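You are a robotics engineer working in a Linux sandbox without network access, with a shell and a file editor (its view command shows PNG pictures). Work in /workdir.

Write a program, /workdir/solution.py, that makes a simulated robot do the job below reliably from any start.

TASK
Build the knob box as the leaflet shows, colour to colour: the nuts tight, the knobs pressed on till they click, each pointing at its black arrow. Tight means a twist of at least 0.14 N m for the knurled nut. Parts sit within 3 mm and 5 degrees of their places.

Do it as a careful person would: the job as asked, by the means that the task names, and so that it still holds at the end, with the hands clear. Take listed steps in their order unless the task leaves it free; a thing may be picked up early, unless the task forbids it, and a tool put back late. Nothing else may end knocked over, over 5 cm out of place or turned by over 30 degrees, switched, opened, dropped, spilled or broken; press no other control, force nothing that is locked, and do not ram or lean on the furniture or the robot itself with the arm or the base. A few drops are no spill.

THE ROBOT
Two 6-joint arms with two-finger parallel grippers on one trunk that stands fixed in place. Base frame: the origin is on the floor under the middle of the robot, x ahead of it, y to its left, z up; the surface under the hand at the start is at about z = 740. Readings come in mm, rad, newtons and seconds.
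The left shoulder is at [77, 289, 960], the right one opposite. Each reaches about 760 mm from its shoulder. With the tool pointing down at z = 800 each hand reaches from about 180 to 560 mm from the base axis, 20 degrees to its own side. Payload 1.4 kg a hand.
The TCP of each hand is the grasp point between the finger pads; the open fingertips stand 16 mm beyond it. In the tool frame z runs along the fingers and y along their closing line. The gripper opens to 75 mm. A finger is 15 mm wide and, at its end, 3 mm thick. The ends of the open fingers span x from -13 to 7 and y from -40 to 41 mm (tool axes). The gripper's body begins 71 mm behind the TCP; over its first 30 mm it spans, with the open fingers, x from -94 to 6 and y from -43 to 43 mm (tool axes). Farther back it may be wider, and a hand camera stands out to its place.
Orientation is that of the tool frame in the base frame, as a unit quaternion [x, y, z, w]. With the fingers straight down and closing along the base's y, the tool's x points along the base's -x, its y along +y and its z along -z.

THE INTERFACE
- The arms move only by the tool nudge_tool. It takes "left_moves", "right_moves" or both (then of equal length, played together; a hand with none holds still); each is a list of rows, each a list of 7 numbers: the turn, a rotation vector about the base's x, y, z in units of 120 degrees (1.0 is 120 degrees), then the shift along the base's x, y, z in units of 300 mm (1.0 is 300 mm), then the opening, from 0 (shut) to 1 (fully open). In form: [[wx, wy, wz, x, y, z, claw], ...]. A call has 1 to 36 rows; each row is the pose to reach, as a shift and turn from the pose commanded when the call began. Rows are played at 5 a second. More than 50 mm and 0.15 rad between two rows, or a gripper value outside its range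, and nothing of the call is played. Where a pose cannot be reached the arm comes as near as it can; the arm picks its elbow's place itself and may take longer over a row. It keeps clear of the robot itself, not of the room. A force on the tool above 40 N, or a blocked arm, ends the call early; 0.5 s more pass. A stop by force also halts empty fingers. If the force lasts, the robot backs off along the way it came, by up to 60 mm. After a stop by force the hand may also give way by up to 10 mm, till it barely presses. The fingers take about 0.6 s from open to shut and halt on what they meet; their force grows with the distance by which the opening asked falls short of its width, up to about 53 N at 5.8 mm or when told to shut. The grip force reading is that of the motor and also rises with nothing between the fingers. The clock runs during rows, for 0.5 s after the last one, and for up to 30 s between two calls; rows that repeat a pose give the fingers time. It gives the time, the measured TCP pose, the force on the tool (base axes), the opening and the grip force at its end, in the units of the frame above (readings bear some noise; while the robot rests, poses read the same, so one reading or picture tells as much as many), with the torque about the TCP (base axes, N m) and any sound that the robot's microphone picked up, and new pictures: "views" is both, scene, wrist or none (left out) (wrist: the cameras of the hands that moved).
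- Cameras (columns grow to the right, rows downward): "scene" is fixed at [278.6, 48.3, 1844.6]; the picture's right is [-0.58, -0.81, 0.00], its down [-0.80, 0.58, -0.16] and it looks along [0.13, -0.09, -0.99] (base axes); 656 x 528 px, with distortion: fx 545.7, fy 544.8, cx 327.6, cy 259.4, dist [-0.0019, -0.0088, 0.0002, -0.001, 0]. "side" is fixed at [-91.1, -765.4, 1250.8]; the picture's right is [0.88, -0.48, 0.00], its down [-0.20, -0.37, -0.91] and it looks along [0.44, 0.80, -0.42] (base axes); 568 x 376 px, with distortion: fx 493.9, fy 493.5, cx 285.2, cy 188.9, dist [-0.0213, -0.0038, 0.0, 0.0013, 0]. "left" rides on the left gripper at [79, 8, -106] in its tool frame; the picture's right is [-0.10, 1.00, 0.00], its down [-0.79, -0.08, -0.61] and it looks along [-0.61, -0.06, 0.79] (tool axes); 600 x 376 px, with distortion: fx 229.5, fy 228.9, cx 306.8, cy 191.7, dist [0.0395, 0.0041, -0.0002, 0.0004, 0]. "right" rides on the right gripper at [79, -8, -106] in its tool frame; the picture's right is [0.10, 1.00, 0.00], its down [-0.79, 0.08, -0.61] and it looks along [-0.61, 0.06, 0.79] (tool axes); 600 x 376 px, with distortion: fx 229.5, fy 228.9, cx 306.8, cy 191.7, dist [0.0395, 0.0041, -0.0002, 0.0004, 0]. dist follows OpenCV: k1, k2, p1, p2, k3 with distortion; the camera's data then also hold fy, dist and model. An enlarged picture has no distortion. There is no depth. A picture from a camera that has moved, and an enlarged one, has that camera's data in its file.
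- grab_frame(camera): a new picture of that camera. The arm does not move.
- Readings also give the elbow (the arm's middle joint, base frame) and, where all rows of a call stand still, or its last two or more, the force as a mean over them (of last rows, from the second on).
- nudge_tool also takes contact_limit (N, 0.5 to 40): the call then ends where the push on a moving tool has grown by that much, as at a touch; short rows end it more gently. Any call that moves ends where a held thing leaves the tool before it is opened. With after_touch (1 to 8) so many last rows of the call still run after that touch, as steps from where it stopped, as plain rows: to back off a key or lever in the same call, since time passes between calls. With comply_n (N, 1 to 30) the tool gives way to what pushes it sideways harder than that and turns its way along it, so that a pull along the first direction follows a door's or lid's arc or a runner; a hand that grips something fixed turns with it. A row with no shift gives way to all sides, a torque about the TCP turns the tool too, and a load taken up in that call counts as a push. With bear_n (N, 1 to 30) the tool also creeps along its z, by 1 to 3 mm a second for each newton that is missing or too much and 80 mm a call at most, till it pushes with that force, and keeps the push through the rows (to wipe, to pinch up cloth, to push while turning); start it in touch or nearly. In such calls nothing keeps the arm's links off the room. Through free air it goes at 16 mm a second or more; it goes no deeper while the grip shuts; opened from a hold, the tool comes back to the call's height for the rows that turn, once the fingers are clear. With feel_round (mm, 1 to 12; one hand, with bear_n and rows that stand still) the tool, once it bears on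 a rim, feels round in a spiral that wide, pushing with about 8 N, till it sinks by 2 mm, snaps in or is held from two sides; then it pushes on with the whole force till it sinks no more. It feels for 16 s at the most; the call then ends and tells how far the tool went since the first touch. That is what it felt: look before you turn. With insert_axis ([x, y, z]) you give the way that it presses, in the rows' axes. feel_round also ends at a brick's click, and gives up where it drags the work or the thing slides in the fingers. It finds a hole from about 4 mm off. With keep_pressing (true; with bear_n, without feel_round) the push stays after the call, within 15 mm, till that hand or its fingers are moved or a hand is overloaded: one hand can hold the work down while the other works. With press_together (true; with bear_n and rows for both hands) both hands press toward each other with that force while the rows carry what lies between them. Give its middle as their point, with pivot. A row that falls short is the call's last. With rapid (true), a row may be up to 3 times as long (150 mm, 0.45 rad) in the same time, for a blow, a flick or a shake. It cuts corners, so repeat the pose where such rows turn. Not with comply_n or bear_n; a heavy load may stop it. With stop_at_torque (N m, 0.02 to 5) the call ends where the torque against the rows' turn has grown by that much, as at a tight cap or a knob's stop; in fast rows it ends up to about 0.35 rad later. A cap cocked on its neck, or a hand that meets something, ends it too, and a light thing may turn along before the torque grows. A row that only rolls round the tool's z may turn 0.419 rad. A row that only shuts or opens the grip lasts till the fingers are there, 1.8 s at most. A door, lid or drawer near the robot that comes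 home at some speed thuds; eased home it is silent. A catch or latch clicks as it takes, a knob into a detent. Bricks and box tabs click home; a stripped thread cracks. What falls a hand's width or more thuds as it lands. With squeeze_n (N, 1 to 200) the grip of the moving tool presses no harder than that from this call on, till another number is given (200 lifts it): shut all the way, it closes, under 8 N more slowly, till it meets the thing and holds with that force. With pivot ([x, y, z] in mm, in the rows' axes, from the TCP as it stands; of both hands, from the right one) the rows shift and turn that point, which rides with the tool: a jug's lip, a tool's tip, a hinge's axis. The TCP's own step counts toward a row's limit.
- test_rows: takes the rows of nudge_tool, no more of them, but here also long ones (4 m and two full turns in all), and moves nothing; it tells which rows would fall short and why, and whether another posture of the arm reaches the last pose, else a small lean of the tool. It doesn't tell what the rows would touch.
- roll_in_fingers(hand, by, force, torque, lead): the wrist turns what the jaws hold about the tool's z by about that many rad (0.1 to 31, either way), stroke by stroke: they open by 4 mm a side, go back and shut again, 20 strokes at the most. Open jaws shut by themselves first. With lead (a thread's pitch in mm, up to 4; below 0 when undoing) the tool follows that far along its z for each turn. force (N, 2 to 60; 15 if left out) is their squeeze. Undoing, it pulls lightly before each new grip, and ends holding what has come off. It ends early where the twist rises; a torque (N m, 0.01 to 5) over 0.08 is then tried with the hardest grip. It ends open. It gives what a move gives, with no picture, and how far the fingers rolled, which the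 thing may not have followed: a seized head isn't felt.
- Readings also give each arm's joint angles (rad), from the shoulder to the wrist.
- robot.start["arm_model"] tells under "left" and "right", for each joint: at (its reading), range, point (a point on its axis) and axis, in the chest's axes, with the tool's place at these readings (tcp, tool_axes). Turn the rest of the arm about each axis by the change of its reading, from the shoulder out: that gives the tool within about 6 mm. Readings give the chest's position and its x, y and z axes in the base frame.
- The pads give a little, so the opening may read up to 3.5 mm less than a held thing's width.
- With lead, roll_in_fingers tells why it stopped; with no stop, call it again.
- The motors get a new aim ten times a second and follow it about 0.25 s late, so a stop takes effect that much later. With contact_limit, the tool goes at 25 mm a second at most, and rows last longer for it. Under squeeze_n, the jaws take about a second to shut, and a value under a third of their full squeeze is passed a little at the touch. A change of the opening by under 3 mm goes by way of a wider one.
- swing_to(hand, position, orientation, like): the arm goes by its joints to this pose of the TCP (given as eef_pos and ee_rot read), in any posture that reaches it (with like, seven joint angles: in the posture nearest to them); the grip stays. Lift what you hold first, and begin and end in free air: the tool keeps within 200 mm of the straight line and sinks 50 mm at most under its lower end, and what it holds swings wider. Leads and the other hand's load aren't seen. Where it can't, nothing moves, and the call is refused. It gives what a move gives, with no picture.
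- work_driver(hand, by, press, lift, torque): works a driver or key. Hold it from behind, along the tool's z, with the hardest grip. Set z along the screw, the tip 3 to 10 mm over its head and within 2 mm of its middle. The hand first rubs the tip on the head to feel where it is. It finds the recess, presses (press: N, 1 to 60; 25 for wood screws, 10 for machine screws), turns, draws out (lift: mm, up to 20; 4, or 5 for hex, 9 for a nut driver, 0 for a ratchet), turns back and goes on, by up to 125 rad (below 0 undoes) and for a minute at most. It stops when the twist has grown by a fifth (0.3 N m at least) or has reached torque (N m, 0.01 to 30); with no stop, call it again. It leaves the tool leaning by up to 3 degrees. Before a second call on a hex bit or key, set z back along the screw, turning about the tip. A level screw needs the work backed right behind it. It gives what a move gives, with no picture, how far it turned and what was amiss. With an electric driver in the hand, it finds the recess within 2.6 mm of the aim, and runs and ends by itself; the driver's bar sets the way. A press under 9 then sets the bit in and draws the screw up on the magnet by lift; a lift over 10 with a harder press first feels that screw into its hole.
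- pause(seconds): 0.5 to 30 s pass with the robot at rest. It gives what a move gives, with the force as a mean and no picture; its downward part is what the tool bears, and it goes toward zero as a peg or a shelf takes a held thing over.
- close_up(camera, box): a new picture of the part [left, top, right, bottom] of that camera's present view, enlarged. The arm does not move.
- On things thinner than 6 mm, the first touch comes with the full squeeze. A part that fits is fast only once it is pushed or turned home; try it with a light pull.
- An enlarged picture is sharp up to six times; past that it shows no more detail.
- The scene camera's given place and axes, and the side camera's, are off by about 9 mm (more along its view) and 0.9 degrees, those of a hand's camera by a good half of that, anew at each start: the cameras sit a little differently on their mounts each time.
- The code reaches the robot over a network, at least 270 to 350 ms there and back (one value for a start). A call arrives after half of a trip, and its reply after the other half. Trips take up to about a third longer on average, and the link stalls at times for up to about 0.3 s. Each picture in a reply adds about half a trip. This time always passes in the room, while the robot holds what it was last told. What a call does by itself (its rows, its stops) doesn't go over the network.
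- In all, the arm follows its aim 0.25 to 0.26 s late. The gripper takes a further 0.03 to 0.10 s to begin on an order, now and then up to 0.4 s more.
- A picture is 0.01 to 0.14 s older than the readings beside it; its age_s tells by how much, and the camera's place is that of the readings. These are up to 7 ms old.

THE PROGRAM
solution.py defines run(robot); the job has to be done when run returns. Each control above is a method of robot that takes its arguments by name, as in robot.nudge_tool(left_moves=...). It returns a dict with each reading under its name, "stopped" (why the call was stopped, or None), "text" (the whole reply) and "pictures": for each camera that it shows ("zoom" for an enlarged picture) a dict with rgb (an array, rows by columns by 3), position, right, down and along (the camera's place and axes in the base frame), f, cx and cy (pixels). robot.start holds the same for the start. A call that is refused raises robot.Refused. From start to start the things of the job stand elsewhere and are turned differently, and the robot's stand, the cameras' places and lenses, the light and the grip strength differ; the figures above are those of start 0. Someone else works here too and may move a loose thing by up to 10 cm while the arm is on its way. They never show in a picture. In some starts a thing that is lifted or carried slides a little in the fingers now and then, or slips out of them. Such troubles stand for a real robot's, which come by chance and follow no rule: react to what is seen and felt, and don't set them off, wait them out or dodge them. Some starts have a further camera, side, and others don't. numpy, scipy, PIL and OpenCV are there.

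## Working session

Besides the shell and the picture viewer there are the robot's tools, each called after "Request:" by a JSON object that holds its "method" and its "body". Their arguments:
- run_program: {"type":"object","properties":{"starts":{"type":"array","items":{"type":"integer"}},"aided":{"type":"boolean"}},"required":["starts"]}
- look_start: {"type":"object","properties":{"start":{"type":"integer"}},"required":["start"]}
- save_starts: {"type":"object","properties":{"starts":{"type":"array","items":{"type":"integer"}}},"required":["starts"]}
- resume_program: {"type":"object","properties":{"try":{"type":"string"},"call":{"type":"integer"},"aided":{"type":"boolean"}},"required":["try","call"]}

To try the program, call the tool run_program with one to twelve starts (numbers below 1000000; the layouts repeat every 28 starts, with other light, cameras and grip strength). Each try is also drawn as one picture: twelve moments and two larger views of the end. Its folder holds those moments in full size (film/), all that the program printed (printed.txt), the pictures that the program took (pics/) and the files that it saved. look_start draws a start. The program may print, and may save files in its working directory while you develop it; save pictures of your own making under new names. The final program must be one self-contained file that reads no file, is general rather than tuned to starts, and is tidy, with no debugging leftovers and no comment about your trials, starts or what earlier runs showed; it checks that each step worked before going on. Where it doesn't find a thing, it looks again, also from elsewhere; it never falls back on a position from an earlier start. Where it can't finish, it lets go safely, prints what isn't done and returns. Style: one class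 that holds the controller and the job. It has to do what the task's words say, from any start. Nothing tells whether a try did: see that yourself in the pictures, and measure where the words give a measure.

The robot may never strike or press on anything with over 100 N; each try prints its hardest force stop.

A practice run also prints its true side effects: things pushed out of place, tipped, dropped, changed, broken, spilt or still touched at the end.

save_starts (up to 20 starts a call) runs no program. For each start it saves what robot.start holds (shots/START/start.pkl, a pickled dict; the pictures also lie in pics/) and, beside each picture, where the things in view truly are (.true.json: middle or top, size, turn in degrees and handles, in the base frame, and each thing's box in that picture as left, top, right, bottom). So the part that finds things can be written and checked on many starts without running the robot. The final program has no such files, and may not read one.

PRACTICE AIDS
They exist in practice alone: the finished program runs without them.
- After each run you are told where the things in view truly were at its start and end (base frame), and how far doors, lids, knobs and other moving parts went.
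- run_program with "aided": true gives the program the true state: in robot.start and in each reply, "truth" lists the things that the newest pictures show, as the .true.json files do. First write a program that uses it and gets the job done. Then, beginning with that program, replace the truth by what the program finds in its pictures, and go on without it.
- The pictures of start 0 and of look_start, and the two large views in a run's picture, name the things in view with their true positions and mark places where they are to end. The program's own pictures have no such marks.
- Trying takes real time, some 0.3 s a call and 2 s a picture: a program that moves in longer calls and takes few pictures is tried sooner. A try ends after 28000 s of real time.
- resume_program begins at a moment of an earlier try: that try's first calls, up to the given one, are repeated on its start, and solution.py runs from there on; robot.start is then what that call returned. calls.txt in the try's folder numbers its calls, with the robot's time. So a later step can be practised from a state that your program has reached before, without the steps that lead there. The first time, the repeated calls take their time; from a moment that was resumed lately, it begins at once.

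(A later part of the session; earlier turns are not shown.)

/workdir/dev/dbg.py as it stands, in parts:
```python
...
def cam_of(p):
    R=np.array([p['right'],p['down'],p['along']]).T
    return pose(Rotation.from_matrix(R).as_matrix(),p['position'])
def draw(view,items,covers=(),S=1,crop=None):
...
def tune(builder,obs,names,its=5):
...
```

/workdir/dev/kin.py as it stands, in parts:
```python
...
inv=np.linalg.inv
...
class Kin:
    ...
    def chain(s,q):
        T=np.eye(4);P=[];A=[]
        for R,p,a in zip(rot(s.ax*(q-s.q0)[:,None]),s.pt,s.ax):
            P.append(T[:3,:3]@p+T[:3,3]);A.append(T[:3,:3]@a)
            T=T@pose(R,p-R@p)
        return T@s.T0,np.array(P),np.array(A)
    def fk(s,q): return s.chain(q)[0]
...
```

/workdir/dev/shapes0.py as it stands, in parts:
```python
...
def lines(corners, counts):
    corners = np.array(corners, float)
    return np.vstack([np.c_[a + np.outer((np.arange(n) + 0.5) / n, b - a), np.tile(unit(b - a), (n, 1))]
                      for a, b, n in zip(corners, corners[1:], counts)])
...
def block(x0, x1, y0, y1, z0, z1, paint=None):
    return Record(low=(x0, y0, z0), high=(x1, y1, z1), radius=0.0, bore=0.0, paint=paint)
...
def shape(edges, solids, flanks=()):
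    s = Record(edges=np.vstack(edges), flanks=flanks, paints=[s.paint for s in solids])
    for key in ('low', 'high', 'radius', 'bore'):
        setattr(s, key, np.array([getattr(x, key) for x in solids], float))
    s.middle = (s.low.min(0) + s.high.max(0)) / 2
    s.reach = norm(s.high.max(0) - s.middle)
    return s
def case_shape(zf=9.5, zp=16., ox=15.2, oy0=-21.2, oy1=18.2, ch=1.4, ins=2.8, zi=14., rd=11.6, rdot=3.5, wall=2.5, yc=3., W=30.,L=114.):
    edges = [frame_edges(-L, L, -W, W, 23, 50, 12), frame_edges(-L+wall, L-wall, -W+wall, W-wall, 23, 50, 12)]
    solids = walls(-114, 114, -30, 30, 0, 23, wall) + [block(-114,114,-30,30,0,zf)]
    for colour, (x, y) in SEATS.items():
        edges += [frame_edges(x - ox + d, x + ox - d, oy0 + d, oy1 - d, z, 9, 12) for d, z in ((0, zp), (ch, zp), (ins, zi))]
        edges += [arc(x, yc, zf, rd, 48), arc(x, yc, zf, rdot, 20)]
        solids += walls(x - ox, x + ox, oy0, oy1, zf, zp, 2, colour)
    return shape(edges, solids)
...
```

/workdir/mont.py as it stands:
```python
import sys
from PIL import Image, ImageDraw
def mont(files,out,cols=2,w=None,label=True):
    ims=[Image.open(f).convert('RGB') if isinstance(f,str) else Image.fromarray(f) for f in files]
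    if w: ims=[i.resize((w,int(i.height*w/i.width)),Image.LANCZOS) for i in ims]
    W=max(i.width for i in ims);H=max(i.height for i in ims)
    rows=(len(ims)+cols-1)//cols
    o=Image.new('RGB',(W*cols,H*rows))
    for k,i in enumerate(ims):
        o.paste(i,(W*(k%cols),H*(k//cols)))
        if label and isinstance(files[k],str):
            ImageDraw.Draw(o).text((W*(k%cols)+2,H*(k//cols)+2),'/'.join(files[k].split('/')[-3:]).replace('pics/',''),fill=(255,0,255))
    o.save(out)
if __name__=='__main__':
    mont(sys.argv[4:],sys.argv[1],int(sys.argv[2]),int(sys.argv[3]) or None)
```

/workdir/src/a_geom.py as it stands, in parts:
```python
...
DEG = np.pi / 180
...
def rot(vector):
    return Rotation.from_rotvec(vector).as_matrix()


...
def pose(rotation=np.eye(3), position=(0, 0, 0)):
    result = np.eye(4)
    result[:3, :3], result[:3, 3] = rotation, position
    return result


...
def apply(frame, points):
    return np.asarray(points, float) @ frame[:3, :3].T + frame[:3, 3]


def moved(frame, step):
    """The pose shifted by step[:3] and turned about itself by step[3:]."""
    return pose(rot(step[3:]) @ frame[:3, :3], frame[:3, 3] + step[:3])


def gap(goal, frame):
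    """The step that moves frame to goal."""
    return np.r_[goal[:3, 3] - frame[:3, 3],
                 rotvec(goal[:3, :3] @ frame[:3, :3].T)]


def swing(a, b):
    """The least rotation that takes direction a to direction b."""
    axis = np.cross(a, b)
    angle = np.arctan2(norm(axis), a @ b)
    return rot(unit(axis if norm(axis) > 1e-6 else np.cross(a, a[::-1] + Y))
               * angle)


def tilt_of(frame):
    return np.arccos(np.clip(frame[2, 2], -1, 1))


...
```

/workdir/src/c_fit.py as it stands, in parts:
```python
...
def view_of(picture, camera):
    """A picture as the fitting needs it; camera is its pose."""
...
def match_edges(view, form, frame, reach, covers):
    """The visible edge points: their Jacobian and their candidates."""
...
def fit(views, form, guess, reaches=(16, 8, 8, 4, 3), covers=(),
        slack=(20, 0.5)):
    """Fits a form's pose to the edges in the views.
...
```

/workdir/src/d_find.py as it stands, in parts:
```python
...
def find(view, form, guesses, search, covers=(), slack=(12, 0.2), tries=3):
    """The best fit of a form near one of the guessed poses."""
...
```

View /workdir/tmp/a.png

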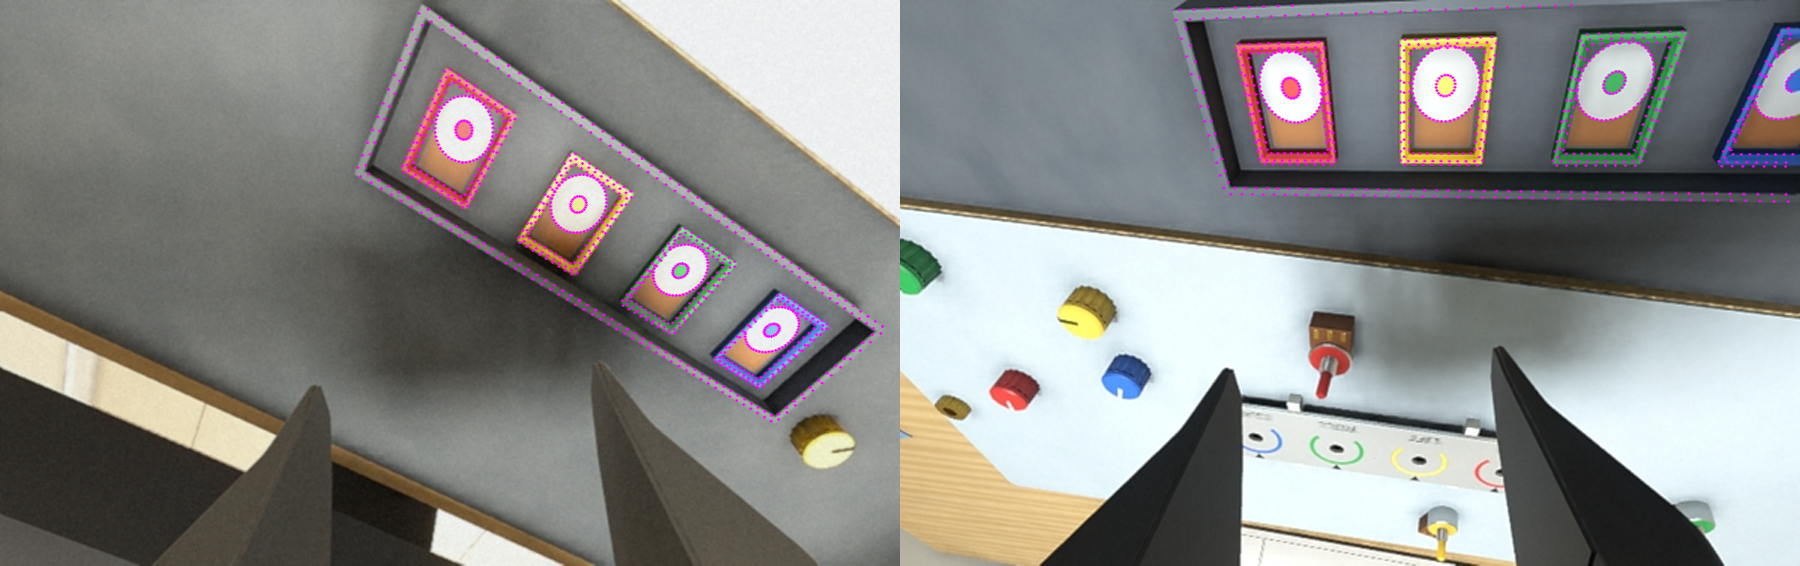

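```bash
cd /workdir; sed -i 's/zf=9.5, zp=16., ox=15.2, oy0=-21.2, oy1=18.2, ch=1.4, ins=2.8, zi=14., rd=11.6, rdot=3.5/zf=9., zp=15.1, ox=15.35, oy0=-21.45, oy1=18.45, ch=1.4, ins=3.1, zi=13.1, rd=11.65, rdot=3.35/' dev/shapes0.py; cat > tmp/t2.py <<'E'
for f in('dev/kin.py','src/a_geom.py','dev/shapes0.py','src/c_fit.py','src/d_find.py','dev/dbg.py'): exec(open(f).read())
from scipy.optimize import least_squares
O=pickle.load(open('tmp/caseobs.pkl','rb'));form=case_shape()
def grav(k,q):
    T,P,A=k.chain(q)
    ms=[(1.3,(P[1]+P[2])/2,1),(1.0,(P[2]+P[3])/2,2),(.45,P[4],3),(.4,P[5],4),(.6,apply(T,[-35,0,-85]),5)]
    return np.array([sum(m*9.8*A[j]@np.cross(c-P[j],-Z)/1000 for m,c,l in ms if l>=j) for j in range(6)])
out={}
for s in(3,13):
  D=pickle.load(open(f'runs/006_start{s}/data.pkl','rb'))
  for h in('left','right'):
    k=Kin(D['start'],h)
    ob=[(inv(cam)@P,T,q,qc,inv(T)@cam,C) for cam,P,r,(s_,h_,T,q,qc,C) in O if s_==s and h_==h and r.score>.72]
    mount=ob[0][4];C=ob[0][5]
    def cam(x,q,qc): return k.fk(q+x[:6]+x[15:21]*grav(k,q)+x[21:27]*np.tanh((qc-q)/.004))@moved(mount,x[6:12])
    def case(x): return moved(C,np.r_[x[12:14],0,0,0,x[14]])
    def res(x): return np.array([gap(cam(x,q,qc)@M,case(x))*[1,1,1,100,100,100] for M,T,q,qc,_,_ in ob])
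    for name,sg,sb in(('offs',1e-6,1e-6),('offs',1e-6,1e-6),('sag',.005,1e-6),('sag+bl',.005,.005)):
        sd=np.r_[[.04]*6,[3]*3,[.006]*3,.3,.3,.005,[sg]*6,[sb]*6]
        r=least_squares(lambda u:np.r_[res(u*sd).ravel()/.7,u],np.zeros(27),loss='soft_l1',f_scale=3);x=r.x*sd
        if len(ob)==22 or name!='offs' or (s,h) in out:
            print(s,h,name,len(ob),'rms',res(x).std(0),'\n   dq',x[:6]/DEG,'mount',x[6:9],x[9:12]/DEG,*(['sag',x[15:21]*1000] if sg>1e-4 else []),*(['bl',x[21:]*1000] if sb>1e-4 else []))
        if (s,h) not in out:
            ob=[]
            for t,h_,T,q,qc,z in D['w']:
                if h_!=h: continue
                v=view_of(z,cam(x,q,qc));f=find(v,form,[case(x)],4)
                if f.score>.65: ob.append((inv(v.camera)@f.pose,T,q,qc,0,0))
        out[s,h]=(ob,x)
    if s==3 and h=='right': print(np.c_[res(x),[(o[3]-o[2])*1000 for o in ob]])
pickle.dump(out,open('tmp/armobs.pkl','wb'))
E
python3 tmp/t2.py
```

```text
3 left offs 21 rms [1.56 1.01 1.35 0.36 0.77 0.36] 
   dq [-1.28  1.86 -1.02  3.21  1.43 -0.62] mount [2.73 1.37 5.8 ] [-0.3   0.03 -0.02]
3 left sag 21 rms [1.   0.86 1.08 0.51 0.71 0.35] 
   dq [-1.35  3.47 -2.08  3.55  1.39 -0.49] mount [3.11 1.31 6.66] [-0.27 -0.07 -0.02] sag [  0.    -2.1    0.52  12.05 -10.46   0.24]
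3 left sag+bl 21 rms [0.83 0.72 1.11 0.49 0.69 0.25] 
   dq [-1.34  3.65 -2.2   3.62  1.44 -0.5 ] mount [3.16 1.31 6.67] [-0.29 -0.08 -0.02] sag [  0.    -2.33   0.7   11.32 -10.1    0.11] bl [-3.35  1.27  0.97  0.34 -0.71 -2.75]
3 right offs 22 rms [0.95 0.8  0.73 0.39 0.77 0.25] 
   dq [-0.7   0.4   0.31  0.08 -0.37  0.88] mount [ 2.23  3.32 -2.74] [ 0.06 -0.25 -0.07]
3 right offs 22 rms [0.94 0.8  0.71 0.38 0.8  0.26] 
   dq [-0.72  0.44  0.25  0.14 -0.41  0.88] mount [ 2.37  3.32 -2.73] [ 0.07 -0.3  -0.07]
3 right sag 22 rms [0.71 0.66 0.68 0.35 0.76 0.26] 
   dq [-0.74  0.46 -0.77  0.45 -0.43  0.88] mount [ 2.44  3.4  -0.87] [ 0.05 -0.29 -0.07] sag [-0.   -0.22  2.6   7.25 -0.07  0.26]
3 right sag+bl 22 rms [0.57 0.62 0.6  0.38 0.71 0.22] 
   dq [-0.69  0.8  -1.    0.45 -0.39  0.96] mount [ 2.2   3.21 -1.23] [ 0.05 -0.33 -0.07] sag [ 0.   -0.76  3.43  6.1   1.05  0.19] bl [-3.24  0.94  1.21  0.35 -0.26 -1.23]
[[ -0.16  -0.33  -0.21   0.2   -0.89  -0.16   5.69  12.58  -5.49 -18.38  -5.82  -9.47]
 [  0.08   0.46   0.6    0.5    0.28   0.02   2.02   4.53   1.92  -5.43   2.51   1.81]
 [  0.94  -0.9    0.39   0.59   0.92  -0.25   0.24  -6.38   1.85  -2.09   0.8    2.73]
 [  0.39   0.05  -0.52  -0.24   0.41   0.28  -4.09   6.71  -8.     1.53   1.24  -1.61]
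 [ -0.02   0.51   1.33   0.69   0.43  -0.01   6.5   13.53   4.44  -5.79   8.11  -2.4 ]
 [ -0.32  -0.53  -0.9   -0.55   0.11   0.3   -1.86  10.39  -9.77   3.54  -1.81   1.95]
 [ -1.35   0.55   0.03   0.31   1.    -0.17  -1.5   -8.06  -1.05  -1.91   0.39   1.03]
 [ -0.09   0.26  -0.77  -0.04   0.64  -0.02  -0.78   3.54  -4.     2.01   0.19   1.86]
 [  0.14  -0.77   0.22  -0.23  -1.09  -0.15   3.24 -15.21  12.88 -17.9    0.72  -9.36]
 [  0.68   0.67   0.56   0.51   0.02  -0.06   2.01   8.8   -7.07  -1.88   3.68  -1.29]
 [  0.44  -0.49  -0.37  -0.14   0.69  -0.45  -0.11  -7.75  -2.02   1.93   0.14   0.39]
 [  0.78  -0.54  -0.75  -0.45   0.58  -0.28   0.06  -2.66  -1.39   0.63  -0.64  -0.22]
 [ -0.34   0.72   0.15   0.19  -0.9    0.31   0.97 -16.79  11.35  -0.4   -8.29  -6.39]
 [  0.01   1.1    0.82   0.61   0.65  -0.11   2.34   8.1   -4.67   2.86   1.51  -0.29]
 [  0.02   0.74   0.4    0.17   0.43   0.4   -1.3   -3.96  -7.81   1.77   0.87   3.83]
 [ -0.91  -0.38   0.08   0.05   1.4   -0.23   0.2    1.22  -2.76   0.     0.1    0.52]
 [ -0.37  -1.08  -0.61   0.15   0.71   0.15  -3.15  12.83 -10.54  -1.94  11.9    9.18]
 [ -1.    -0.9   -0.03   0.04   1.35  -0.18   2.83   4.17   5.14  -2.59   1.24  -1.85]
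 [  0.23   0.12   0.01   0.65  -1.     0.03  -0.69   4.17  -4.54  -1.15  -3.51   2.85]
 [ -0.08   0.22   0.41   0.33   1.01  -0.13  -1.81  -6.72  -7.4    7.27  -0.81  -0.4 ]
 [ -0.16  -0.15   0.62   0.29   0.6    0.19   5.96  13.64 -11.81   9.41   9.11  -3.47]
 [  0.78   0.65  -1.07   0.96   0.19   0.02  -3.69  12.97  -7.96  -2.17  -0.78   0.75]]
13 left offs 21 rms [0.97 0.95 0.92 0.57 0.49 0.27] 
   dq [-0.87 -0.64  2.08 -2.49 -2.55  1.68] mount [ 4.02  0.72 -4.73] [ 0.38 -0.48 -0.05]
13 left sag 21 rms [0.68 0.88 0.58 0.49 0.6  0.26] 
   dq [-0.86 -2.74  2.   -2.65 -2.56  1.76] mount [ 3.2   0.9  -2.84] [ 0.4  -0.33 -0.06] sag [ 0.    2.54  2.8   1.6  10.9   0.24]
13 left sag+bl 21 rms [0.56 0.75 0.58 0.53 0.6  0.22] 
   dq [-0.87 -2.95  1.87 -2.61 -2.49  1.95] mount [ 2.91  1.08 -2.48] [ 0.4  -0.32 -0.07] sag [-0.    2.81  3.24  2.09  7.97  0.18] bl [-2.56 -0.22  0.42  0.33 -3.22  0.2 ]
13 right offs 21 rms [0.88 0.63 0.73 0.41 0.8  0.23] 
   dq [ 0.02  1.14 -0.59  0.55  0.92 -4.33] mount [-6.55 -1.3  -0.7 ] [-0.59  0.39 -0.04]
13 right sag 21 rms [0.75 0.64 0.67 0.39 0.77 0.23] 
   dq [-0.    1.62 -0.86  0.73  0.86 -4.44] mount [-6.49 -1.1   0.16] [-0.57  0.34 -0.04] sag [-0.   -0.59 -0.5   7.06 -4.52  0.2 ]
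13 right sag+bl 21 rms [0.58 0.64 0.64 0.42 0.74 0.16] 
   dq [ 0.    1.89 -1.08  0.73  0.89 -4.46] mount [-6.59 -1.18 -0.22] [-0.57  0.32 -0.04] sag [ 0.   -0.9   0.04  7.17 -3.44  0.17] bl [-2.65 -0.01 -1.3  -1.77  0.57 -0.44]
```

```bash
cd /workdir; cat >> dev/dbg.py <<'E'
def kind_of(t):
    n=t['name']
    return 'case' if 'case' in n else 'panel' if 'panel' in n else 'pot' if 'potent' in n else 'nut' if 'nut' in n else 'knob' if n.endswith('knob') else None
def truth_poses(t):
    mid={'case':[0,0,11.5],'panel':[0,0,1.5],'pot':[0,-4.5,20],'nut':[0,0,4],'knob':[0,0,9]}[kind_of(t)]
    out=[]
    for a in (np.arange(0,360,15)*DEG if t['tilt'] else [0]):
        z=np.array([np.sin(t['tilt']*DEG)*np.cos(a),np.sin(t['tilt']*DEG)*np.sin(a),np.cos(t['tilt']*DEG)])
        for R in ([swing(Z,z)@rot(Z*t['yaw']*DEG)] if t['tilt']<60 else [swing(Z,z)@rot(Z*b) for b in np.arange(12)*30*DEG]):
            out.append(pose(R,np.array(t['centre'])-R@mid))
    return out
E
cat > tmp/t3.py <<'E'
for f in('src/a_geom.py','dev/shapes0.py','src/c_fit.py','src/d_find.py','dev/dbg.py'): exec(open(f).read())
B={'panel':panel_shape,'pot':pot_shape,'nut':nut_shape,'knob':knob_shape}
obs={k:[] for k in B}
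for s in(2,3,11,8,13,5):
    D=pickle.load(open(f'runs/004_start{s}/data.pkl','rb'))
    for t,h,T,q,p,z in D['w']:
        k=kind_of(t)
        if k=='case': continue
        form=B[k](colour=t['name'].split()[0]) if k in('pot','knob') else B[k]()
        v=view_of(z,cam_of(z));r=find(v,form,truth_poses(t),30)
        print(s,k,t['tilt'],round(r.score,2),round(r.match,2),round(tilt_of(r.pose)/DEG),end=' | ')
        if r.match>.5: obs[k].append([v,r.pose])
print()
N={'panel':'W r0 r1 rh ay0 ay1 aw yc L','pot':'h hc rd rb rs zs rt bx by bz px pw py0 py1 zs0','knob':'rt zc rf pw p0 rbot R','nut':'rh R rf'}
ims=[]
for k in B:
    form=tune(B[k],obs[k],N[k].split(),12)
    if k!='panel':
        obs[k].sort(key=lambda o:-o[0].f/norm(o[0].camera[:3,3]-o[1][:3,3]))
        ims+=[draw(o[0],[(form,o[1])],S=3,crop=500) for o in obs[k][:3]]
mont(ims,'tmp/a.png',3)
E
python3 tmp/t3.py
```

```text
2 pot 0 0.77 1.06 2 | 2 pot 0 0.74 0.98 2 | 2 panel 0 0.85 0.54 0 | 2 panel 0 0.89 0.53 0 | 2 nut 90 0.77 0.98 90 | 2 nut 90 0.67 0.93 91 | 2 knob 0 0.79 0.99 1 | 2 knob 0 0.8 1.0 1 | 3 pot 0 0.69 1.09 3 | 3 pot 0 0.69 1.09 3 | 3 pot 26 0.77 0.99 29 | 3 pot 26 0.76 0.95 29 | 3 panel 0 0.76 0.52 1 | 3 panel 0 0.81 0.49 1 | 3 knob 27 0.81 1.04 26 | 3 knob 27 0.77 1.0 27 | 3 knob 0 0.73 1.03 1 | 3 knob 0 0.78 1.0 1 | 11 pot 21 0.71 1.06 23 | 11 pot 21 0.73 0.97 23 | 11 panel 0 0.79 0.55 3 | 11 panel 0 0.73 0.43 3 | 11 knob 33 0.73 1.05 33 | 11 knob 33 0.79 1.08 31 | 11 knob 90 0.6 0.96 89 | 11 knob 90 0.62 0.98 86 | 11 knob 0 0.71 1.03 3 | 11 knob 0 0.73 0.99 3 | 8 pot 32 0.28 0.24 29 | 8 pot 32 0.7 0.65 46 | 8 panel 0 0.77 0.55 3 | 8 panel 0 0.71 0.44 3 | 8 nut 29 0.63 0.76 22 | 8 nut 29 0.68 0.94 28 | 8 knob 0 0.16 0.09 11 | 8 knob 0 0.6 1.03 8 | 13 pot 0 0.71 0.88 4 | 13 pot 0 0.71 0.89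 4 | 13 panel 0 0.88 0.6 5 | 13 panel 0 0.72 0.57 5 | 13 nut 49 0.67 0.94 46 | 13 nut 49 0.67 0.91 47 | 13 knob 0 0.78 1.02 1 | 13 knob 0 0.78 0.96 2 | 5 pot 22 0.78 1.03 25 | 5 pot 22 0.81 1.08 25 | 5 pot 0 0.76 0.86 6 | 5 pot 0 0.72 1.03 3 | 5 panel 0 0.78 0.51 2 | 5 panel 0 0.81 0.46 2 | 5 knob 0 0.78 1.0 1 | 5 knob 0 0.77 0.95 1 | 
{'L': 112.85, 'W': 28.94, 'r0': 15.67, 'r1': 18.36, 'rh': 4.83, 'ay0': 22.67, 'ay1': 28.08, 'aw': 4.19, 'yc': 3.14} 
 sd [0.05 0.06 0.02 0.02 0.02 0.14 0.46 0.36 0.04] 
 score [0.87 0.9  0.78 0.85 0.85 0.92 0.92 0.8 ]
{'h': 14.89, 'hc': 13.81, 'rd': 10.96, 'rb': 4.49, 'rs': 2.9, 'zs': 37.75, 'rt': 2.02, 'bx': 11.02, 'by': -20.97, 'bz': 12.55, 'px': 7.04, 'pw': 1.29, 'py0': -20.27, 'py1': -14.0, 'zs0': 24.6} 
 sd [0.03 0.03 0.01 0.01 0.01 0.13 0.02 0.02 0.03 0.03 0.03 0.02 0.06 0.06 0.05] 
 score [0.83 0.84 0.84 0.82 0.82 0.81 0.81 0.82 0.31 0.84 0.84 0.84 0.85 0.78 0.85]
{'R': 10.52, 'rh': 4.74, 'rf': 10.45} 
 sd [0.09 0.04 0.08] 
 score [0.81 0.74 0.69 0.73 0.72 0.7 ]
{'rt': 10.68, 'R': 11.82, 'zc': 16.62, 'rf': 11.79, 'pw': 1.19, 'p0': 0.87, 'rbot': 11.71} 
 sd [0.03 0.03 0.02 0.03 0.01 0.04 0.04] 
 score [0.83 0.83 0.87 0.82 0.75 0.82 0.75 0.8  0.55 0.63 0.74 0.77 0.61 0.81 0.81 0.81 0.82]
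```

View /workdir/tmp/a.png

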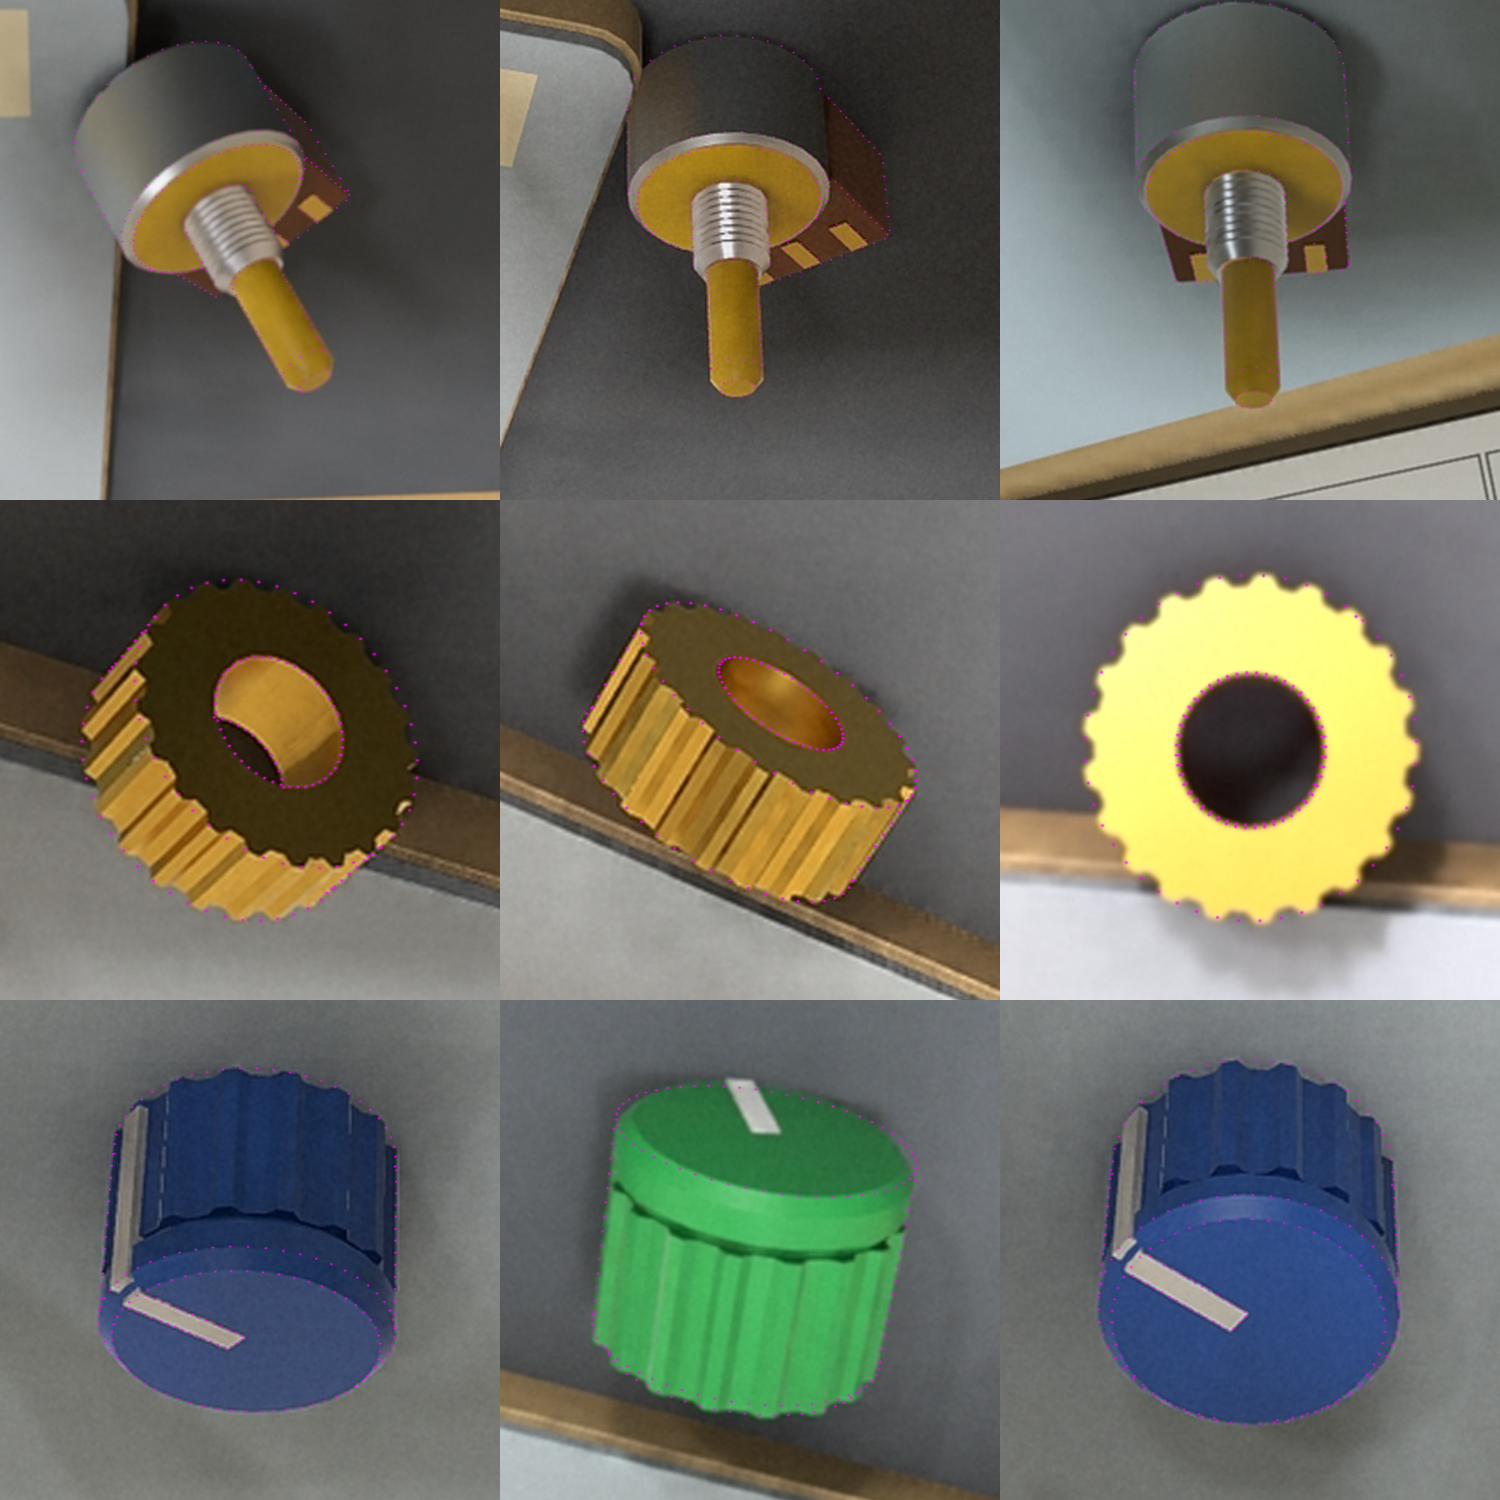

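```bash
cd /workdir; cat > tmp/t4.py <<'E'
for f in('dev/kin.py','src/a_geom.py','dev/shapes0.py','src/c_fit.py','src/d_find.py','dev/dbg.py'): exec(open(f).read())
out=pickle.load(open('tmp/armobs.pkl','rb'))
def fingers(w,xf=6.,xb=-6.,zt=16.,t0=2.8,t1=7.5,z1=-14.,t2=17.,k=1.2,dw=0.,yo=0.):
    e=[]
    for s in(-1,1):
        y=lambda t:s*(w/2+t+dw)+yo
        e.append(lines([(xb-k*20,y(0),zt-20),(xb,y(0),zt),(xf,y(0),zt),(xf,y(t0),zt),(xf,y(t1),z1),(xf,y(t2),-45)],[20,14,4,26,26]))
    return shape(e,[block(500,501,0,1,0,1)])
obs=[]
for s in(3,13):
    D=pickle.load(open(f'runs/006_start{s}/data.pkl','rb'))
    for h,T,w,z in D['f']:
        m=moved(inv(T)@cam_of(z),out[s,h][1][6:12])
        if w>5: obs.append((view_of(z,m),w,s,h))
P=dict(xf=6.,xb=-6.,zt=16.,t0=2.8,t1=7.5,z1=-14.,t2=17.,k=1.2,dw=0.,yo=0.)
for it in range(12):
    H=np.eye(len(P))*.5;g=np.zeros(len(P));reach=[16,16,12,8,8,6,4,4,3,3,3,3][it]
    for v,w,s,h in obs:
        form=fingers(w,**P);r=fit([v],form,np.eye(4),(16,reach,reach),slack=(1,.002));T=r.pose
        m=match_edges(v,form,T,reach,())
        Jp=np.array([(((fingers(w,**{**P,k:P[k]+.01}).edges-form.edges)[m.seen,:3])*m.jacobian[:,:3]).sum(1)/.01 for k in P]).T
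        votes=m.strength*np.exp(-.5*(m.offsets/(.4*reach))**2);sh=votes/(votes.sum(1,keepdims=True)+.15)
        w_=sh.sum(1);y=(sh*m.offsets).sum(1);Jx=m.jacobian;pr=np.diag([1,1,1]+[.002**-2]*3)
        A=inv(Jx.T*w_@Jx+pr);B=Jp.T*w_@Jx
        H+=Jp.T*w_@Jp-B@A@B.T;g+=Jp.T@y-B@A@(Jx.T@y+pr@gap(np.eye(4),T))
        if it==11: print(s,h,w,round(r.score,2),gap(T,np.eye(4))/[1,1,1,DEG,DEG,DEG])
    for k,x in zip(P,np.linalg.solve(H,g)): P[k]+=x
print({k:round(float(x),2) for k,x in P.items()})
mont([draw(v,[(fingers(w,**P),fit([v],fingers(w,**P),np.eye(4),slack=(1,.002)).pose)],S=1.5) for v,w,s,h in (obs[0],obs[11])],'tmp/a.png',2)
E
python3 tmp/t4.py
```

```text
3 left 75.0 0.94 [ 0.24 -0.24  0.53  0.08  0.01  0.  ]
3 left 50.1 0.93 [-0.03  0.01  1.19  0.16  0.02 -0.01]
3 left 24.9 0.89 [0.58 0.18 0.25 0.18 0.02 0.04]
3 right 75.0 0.96 [ 0.55 -0.38  0.14  0.   -0.01  0.01]
3 right 50.1 0.97 [ 0.24 -0.42  0.78 -0.01 -0.01  0.01]
3 right 24.9 0.96 [ 0.52 -0.42  0.09  0.02 -0.01  0.01]
13 left 75.0 0.93 [-0.46 -0.63 -0.2   0.06  0.01 -0.06]
13 left 49.9 0.94 [-0.33 -0.64 -0.38  0.05  0.   -0.03]
13 left 25.1 0.93 [-0.67 -0.66 -0.03 -0.   -0.02  0.  ]
13 right 75.0 0.87 [ 0.03  0.71 -0.86 -0.23 -0.    0.22]
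13 right 49.9 0.91 [-0.06  1.1  -1.1  -0.25 -0.01  0.15]
13 right 25.1 0.87 [-0.62  1.26 -0.17 -0.18  0.01  0.12]
{'xf': 5.94, 'xb': -5.33, 'zt': 13.95, 't0': 2.74, 't1': 7.65, 'z1': -13.16, 't2': 21.03, 'k': 0.84, 'dw': 0.1, 'yo': 0.02}
```

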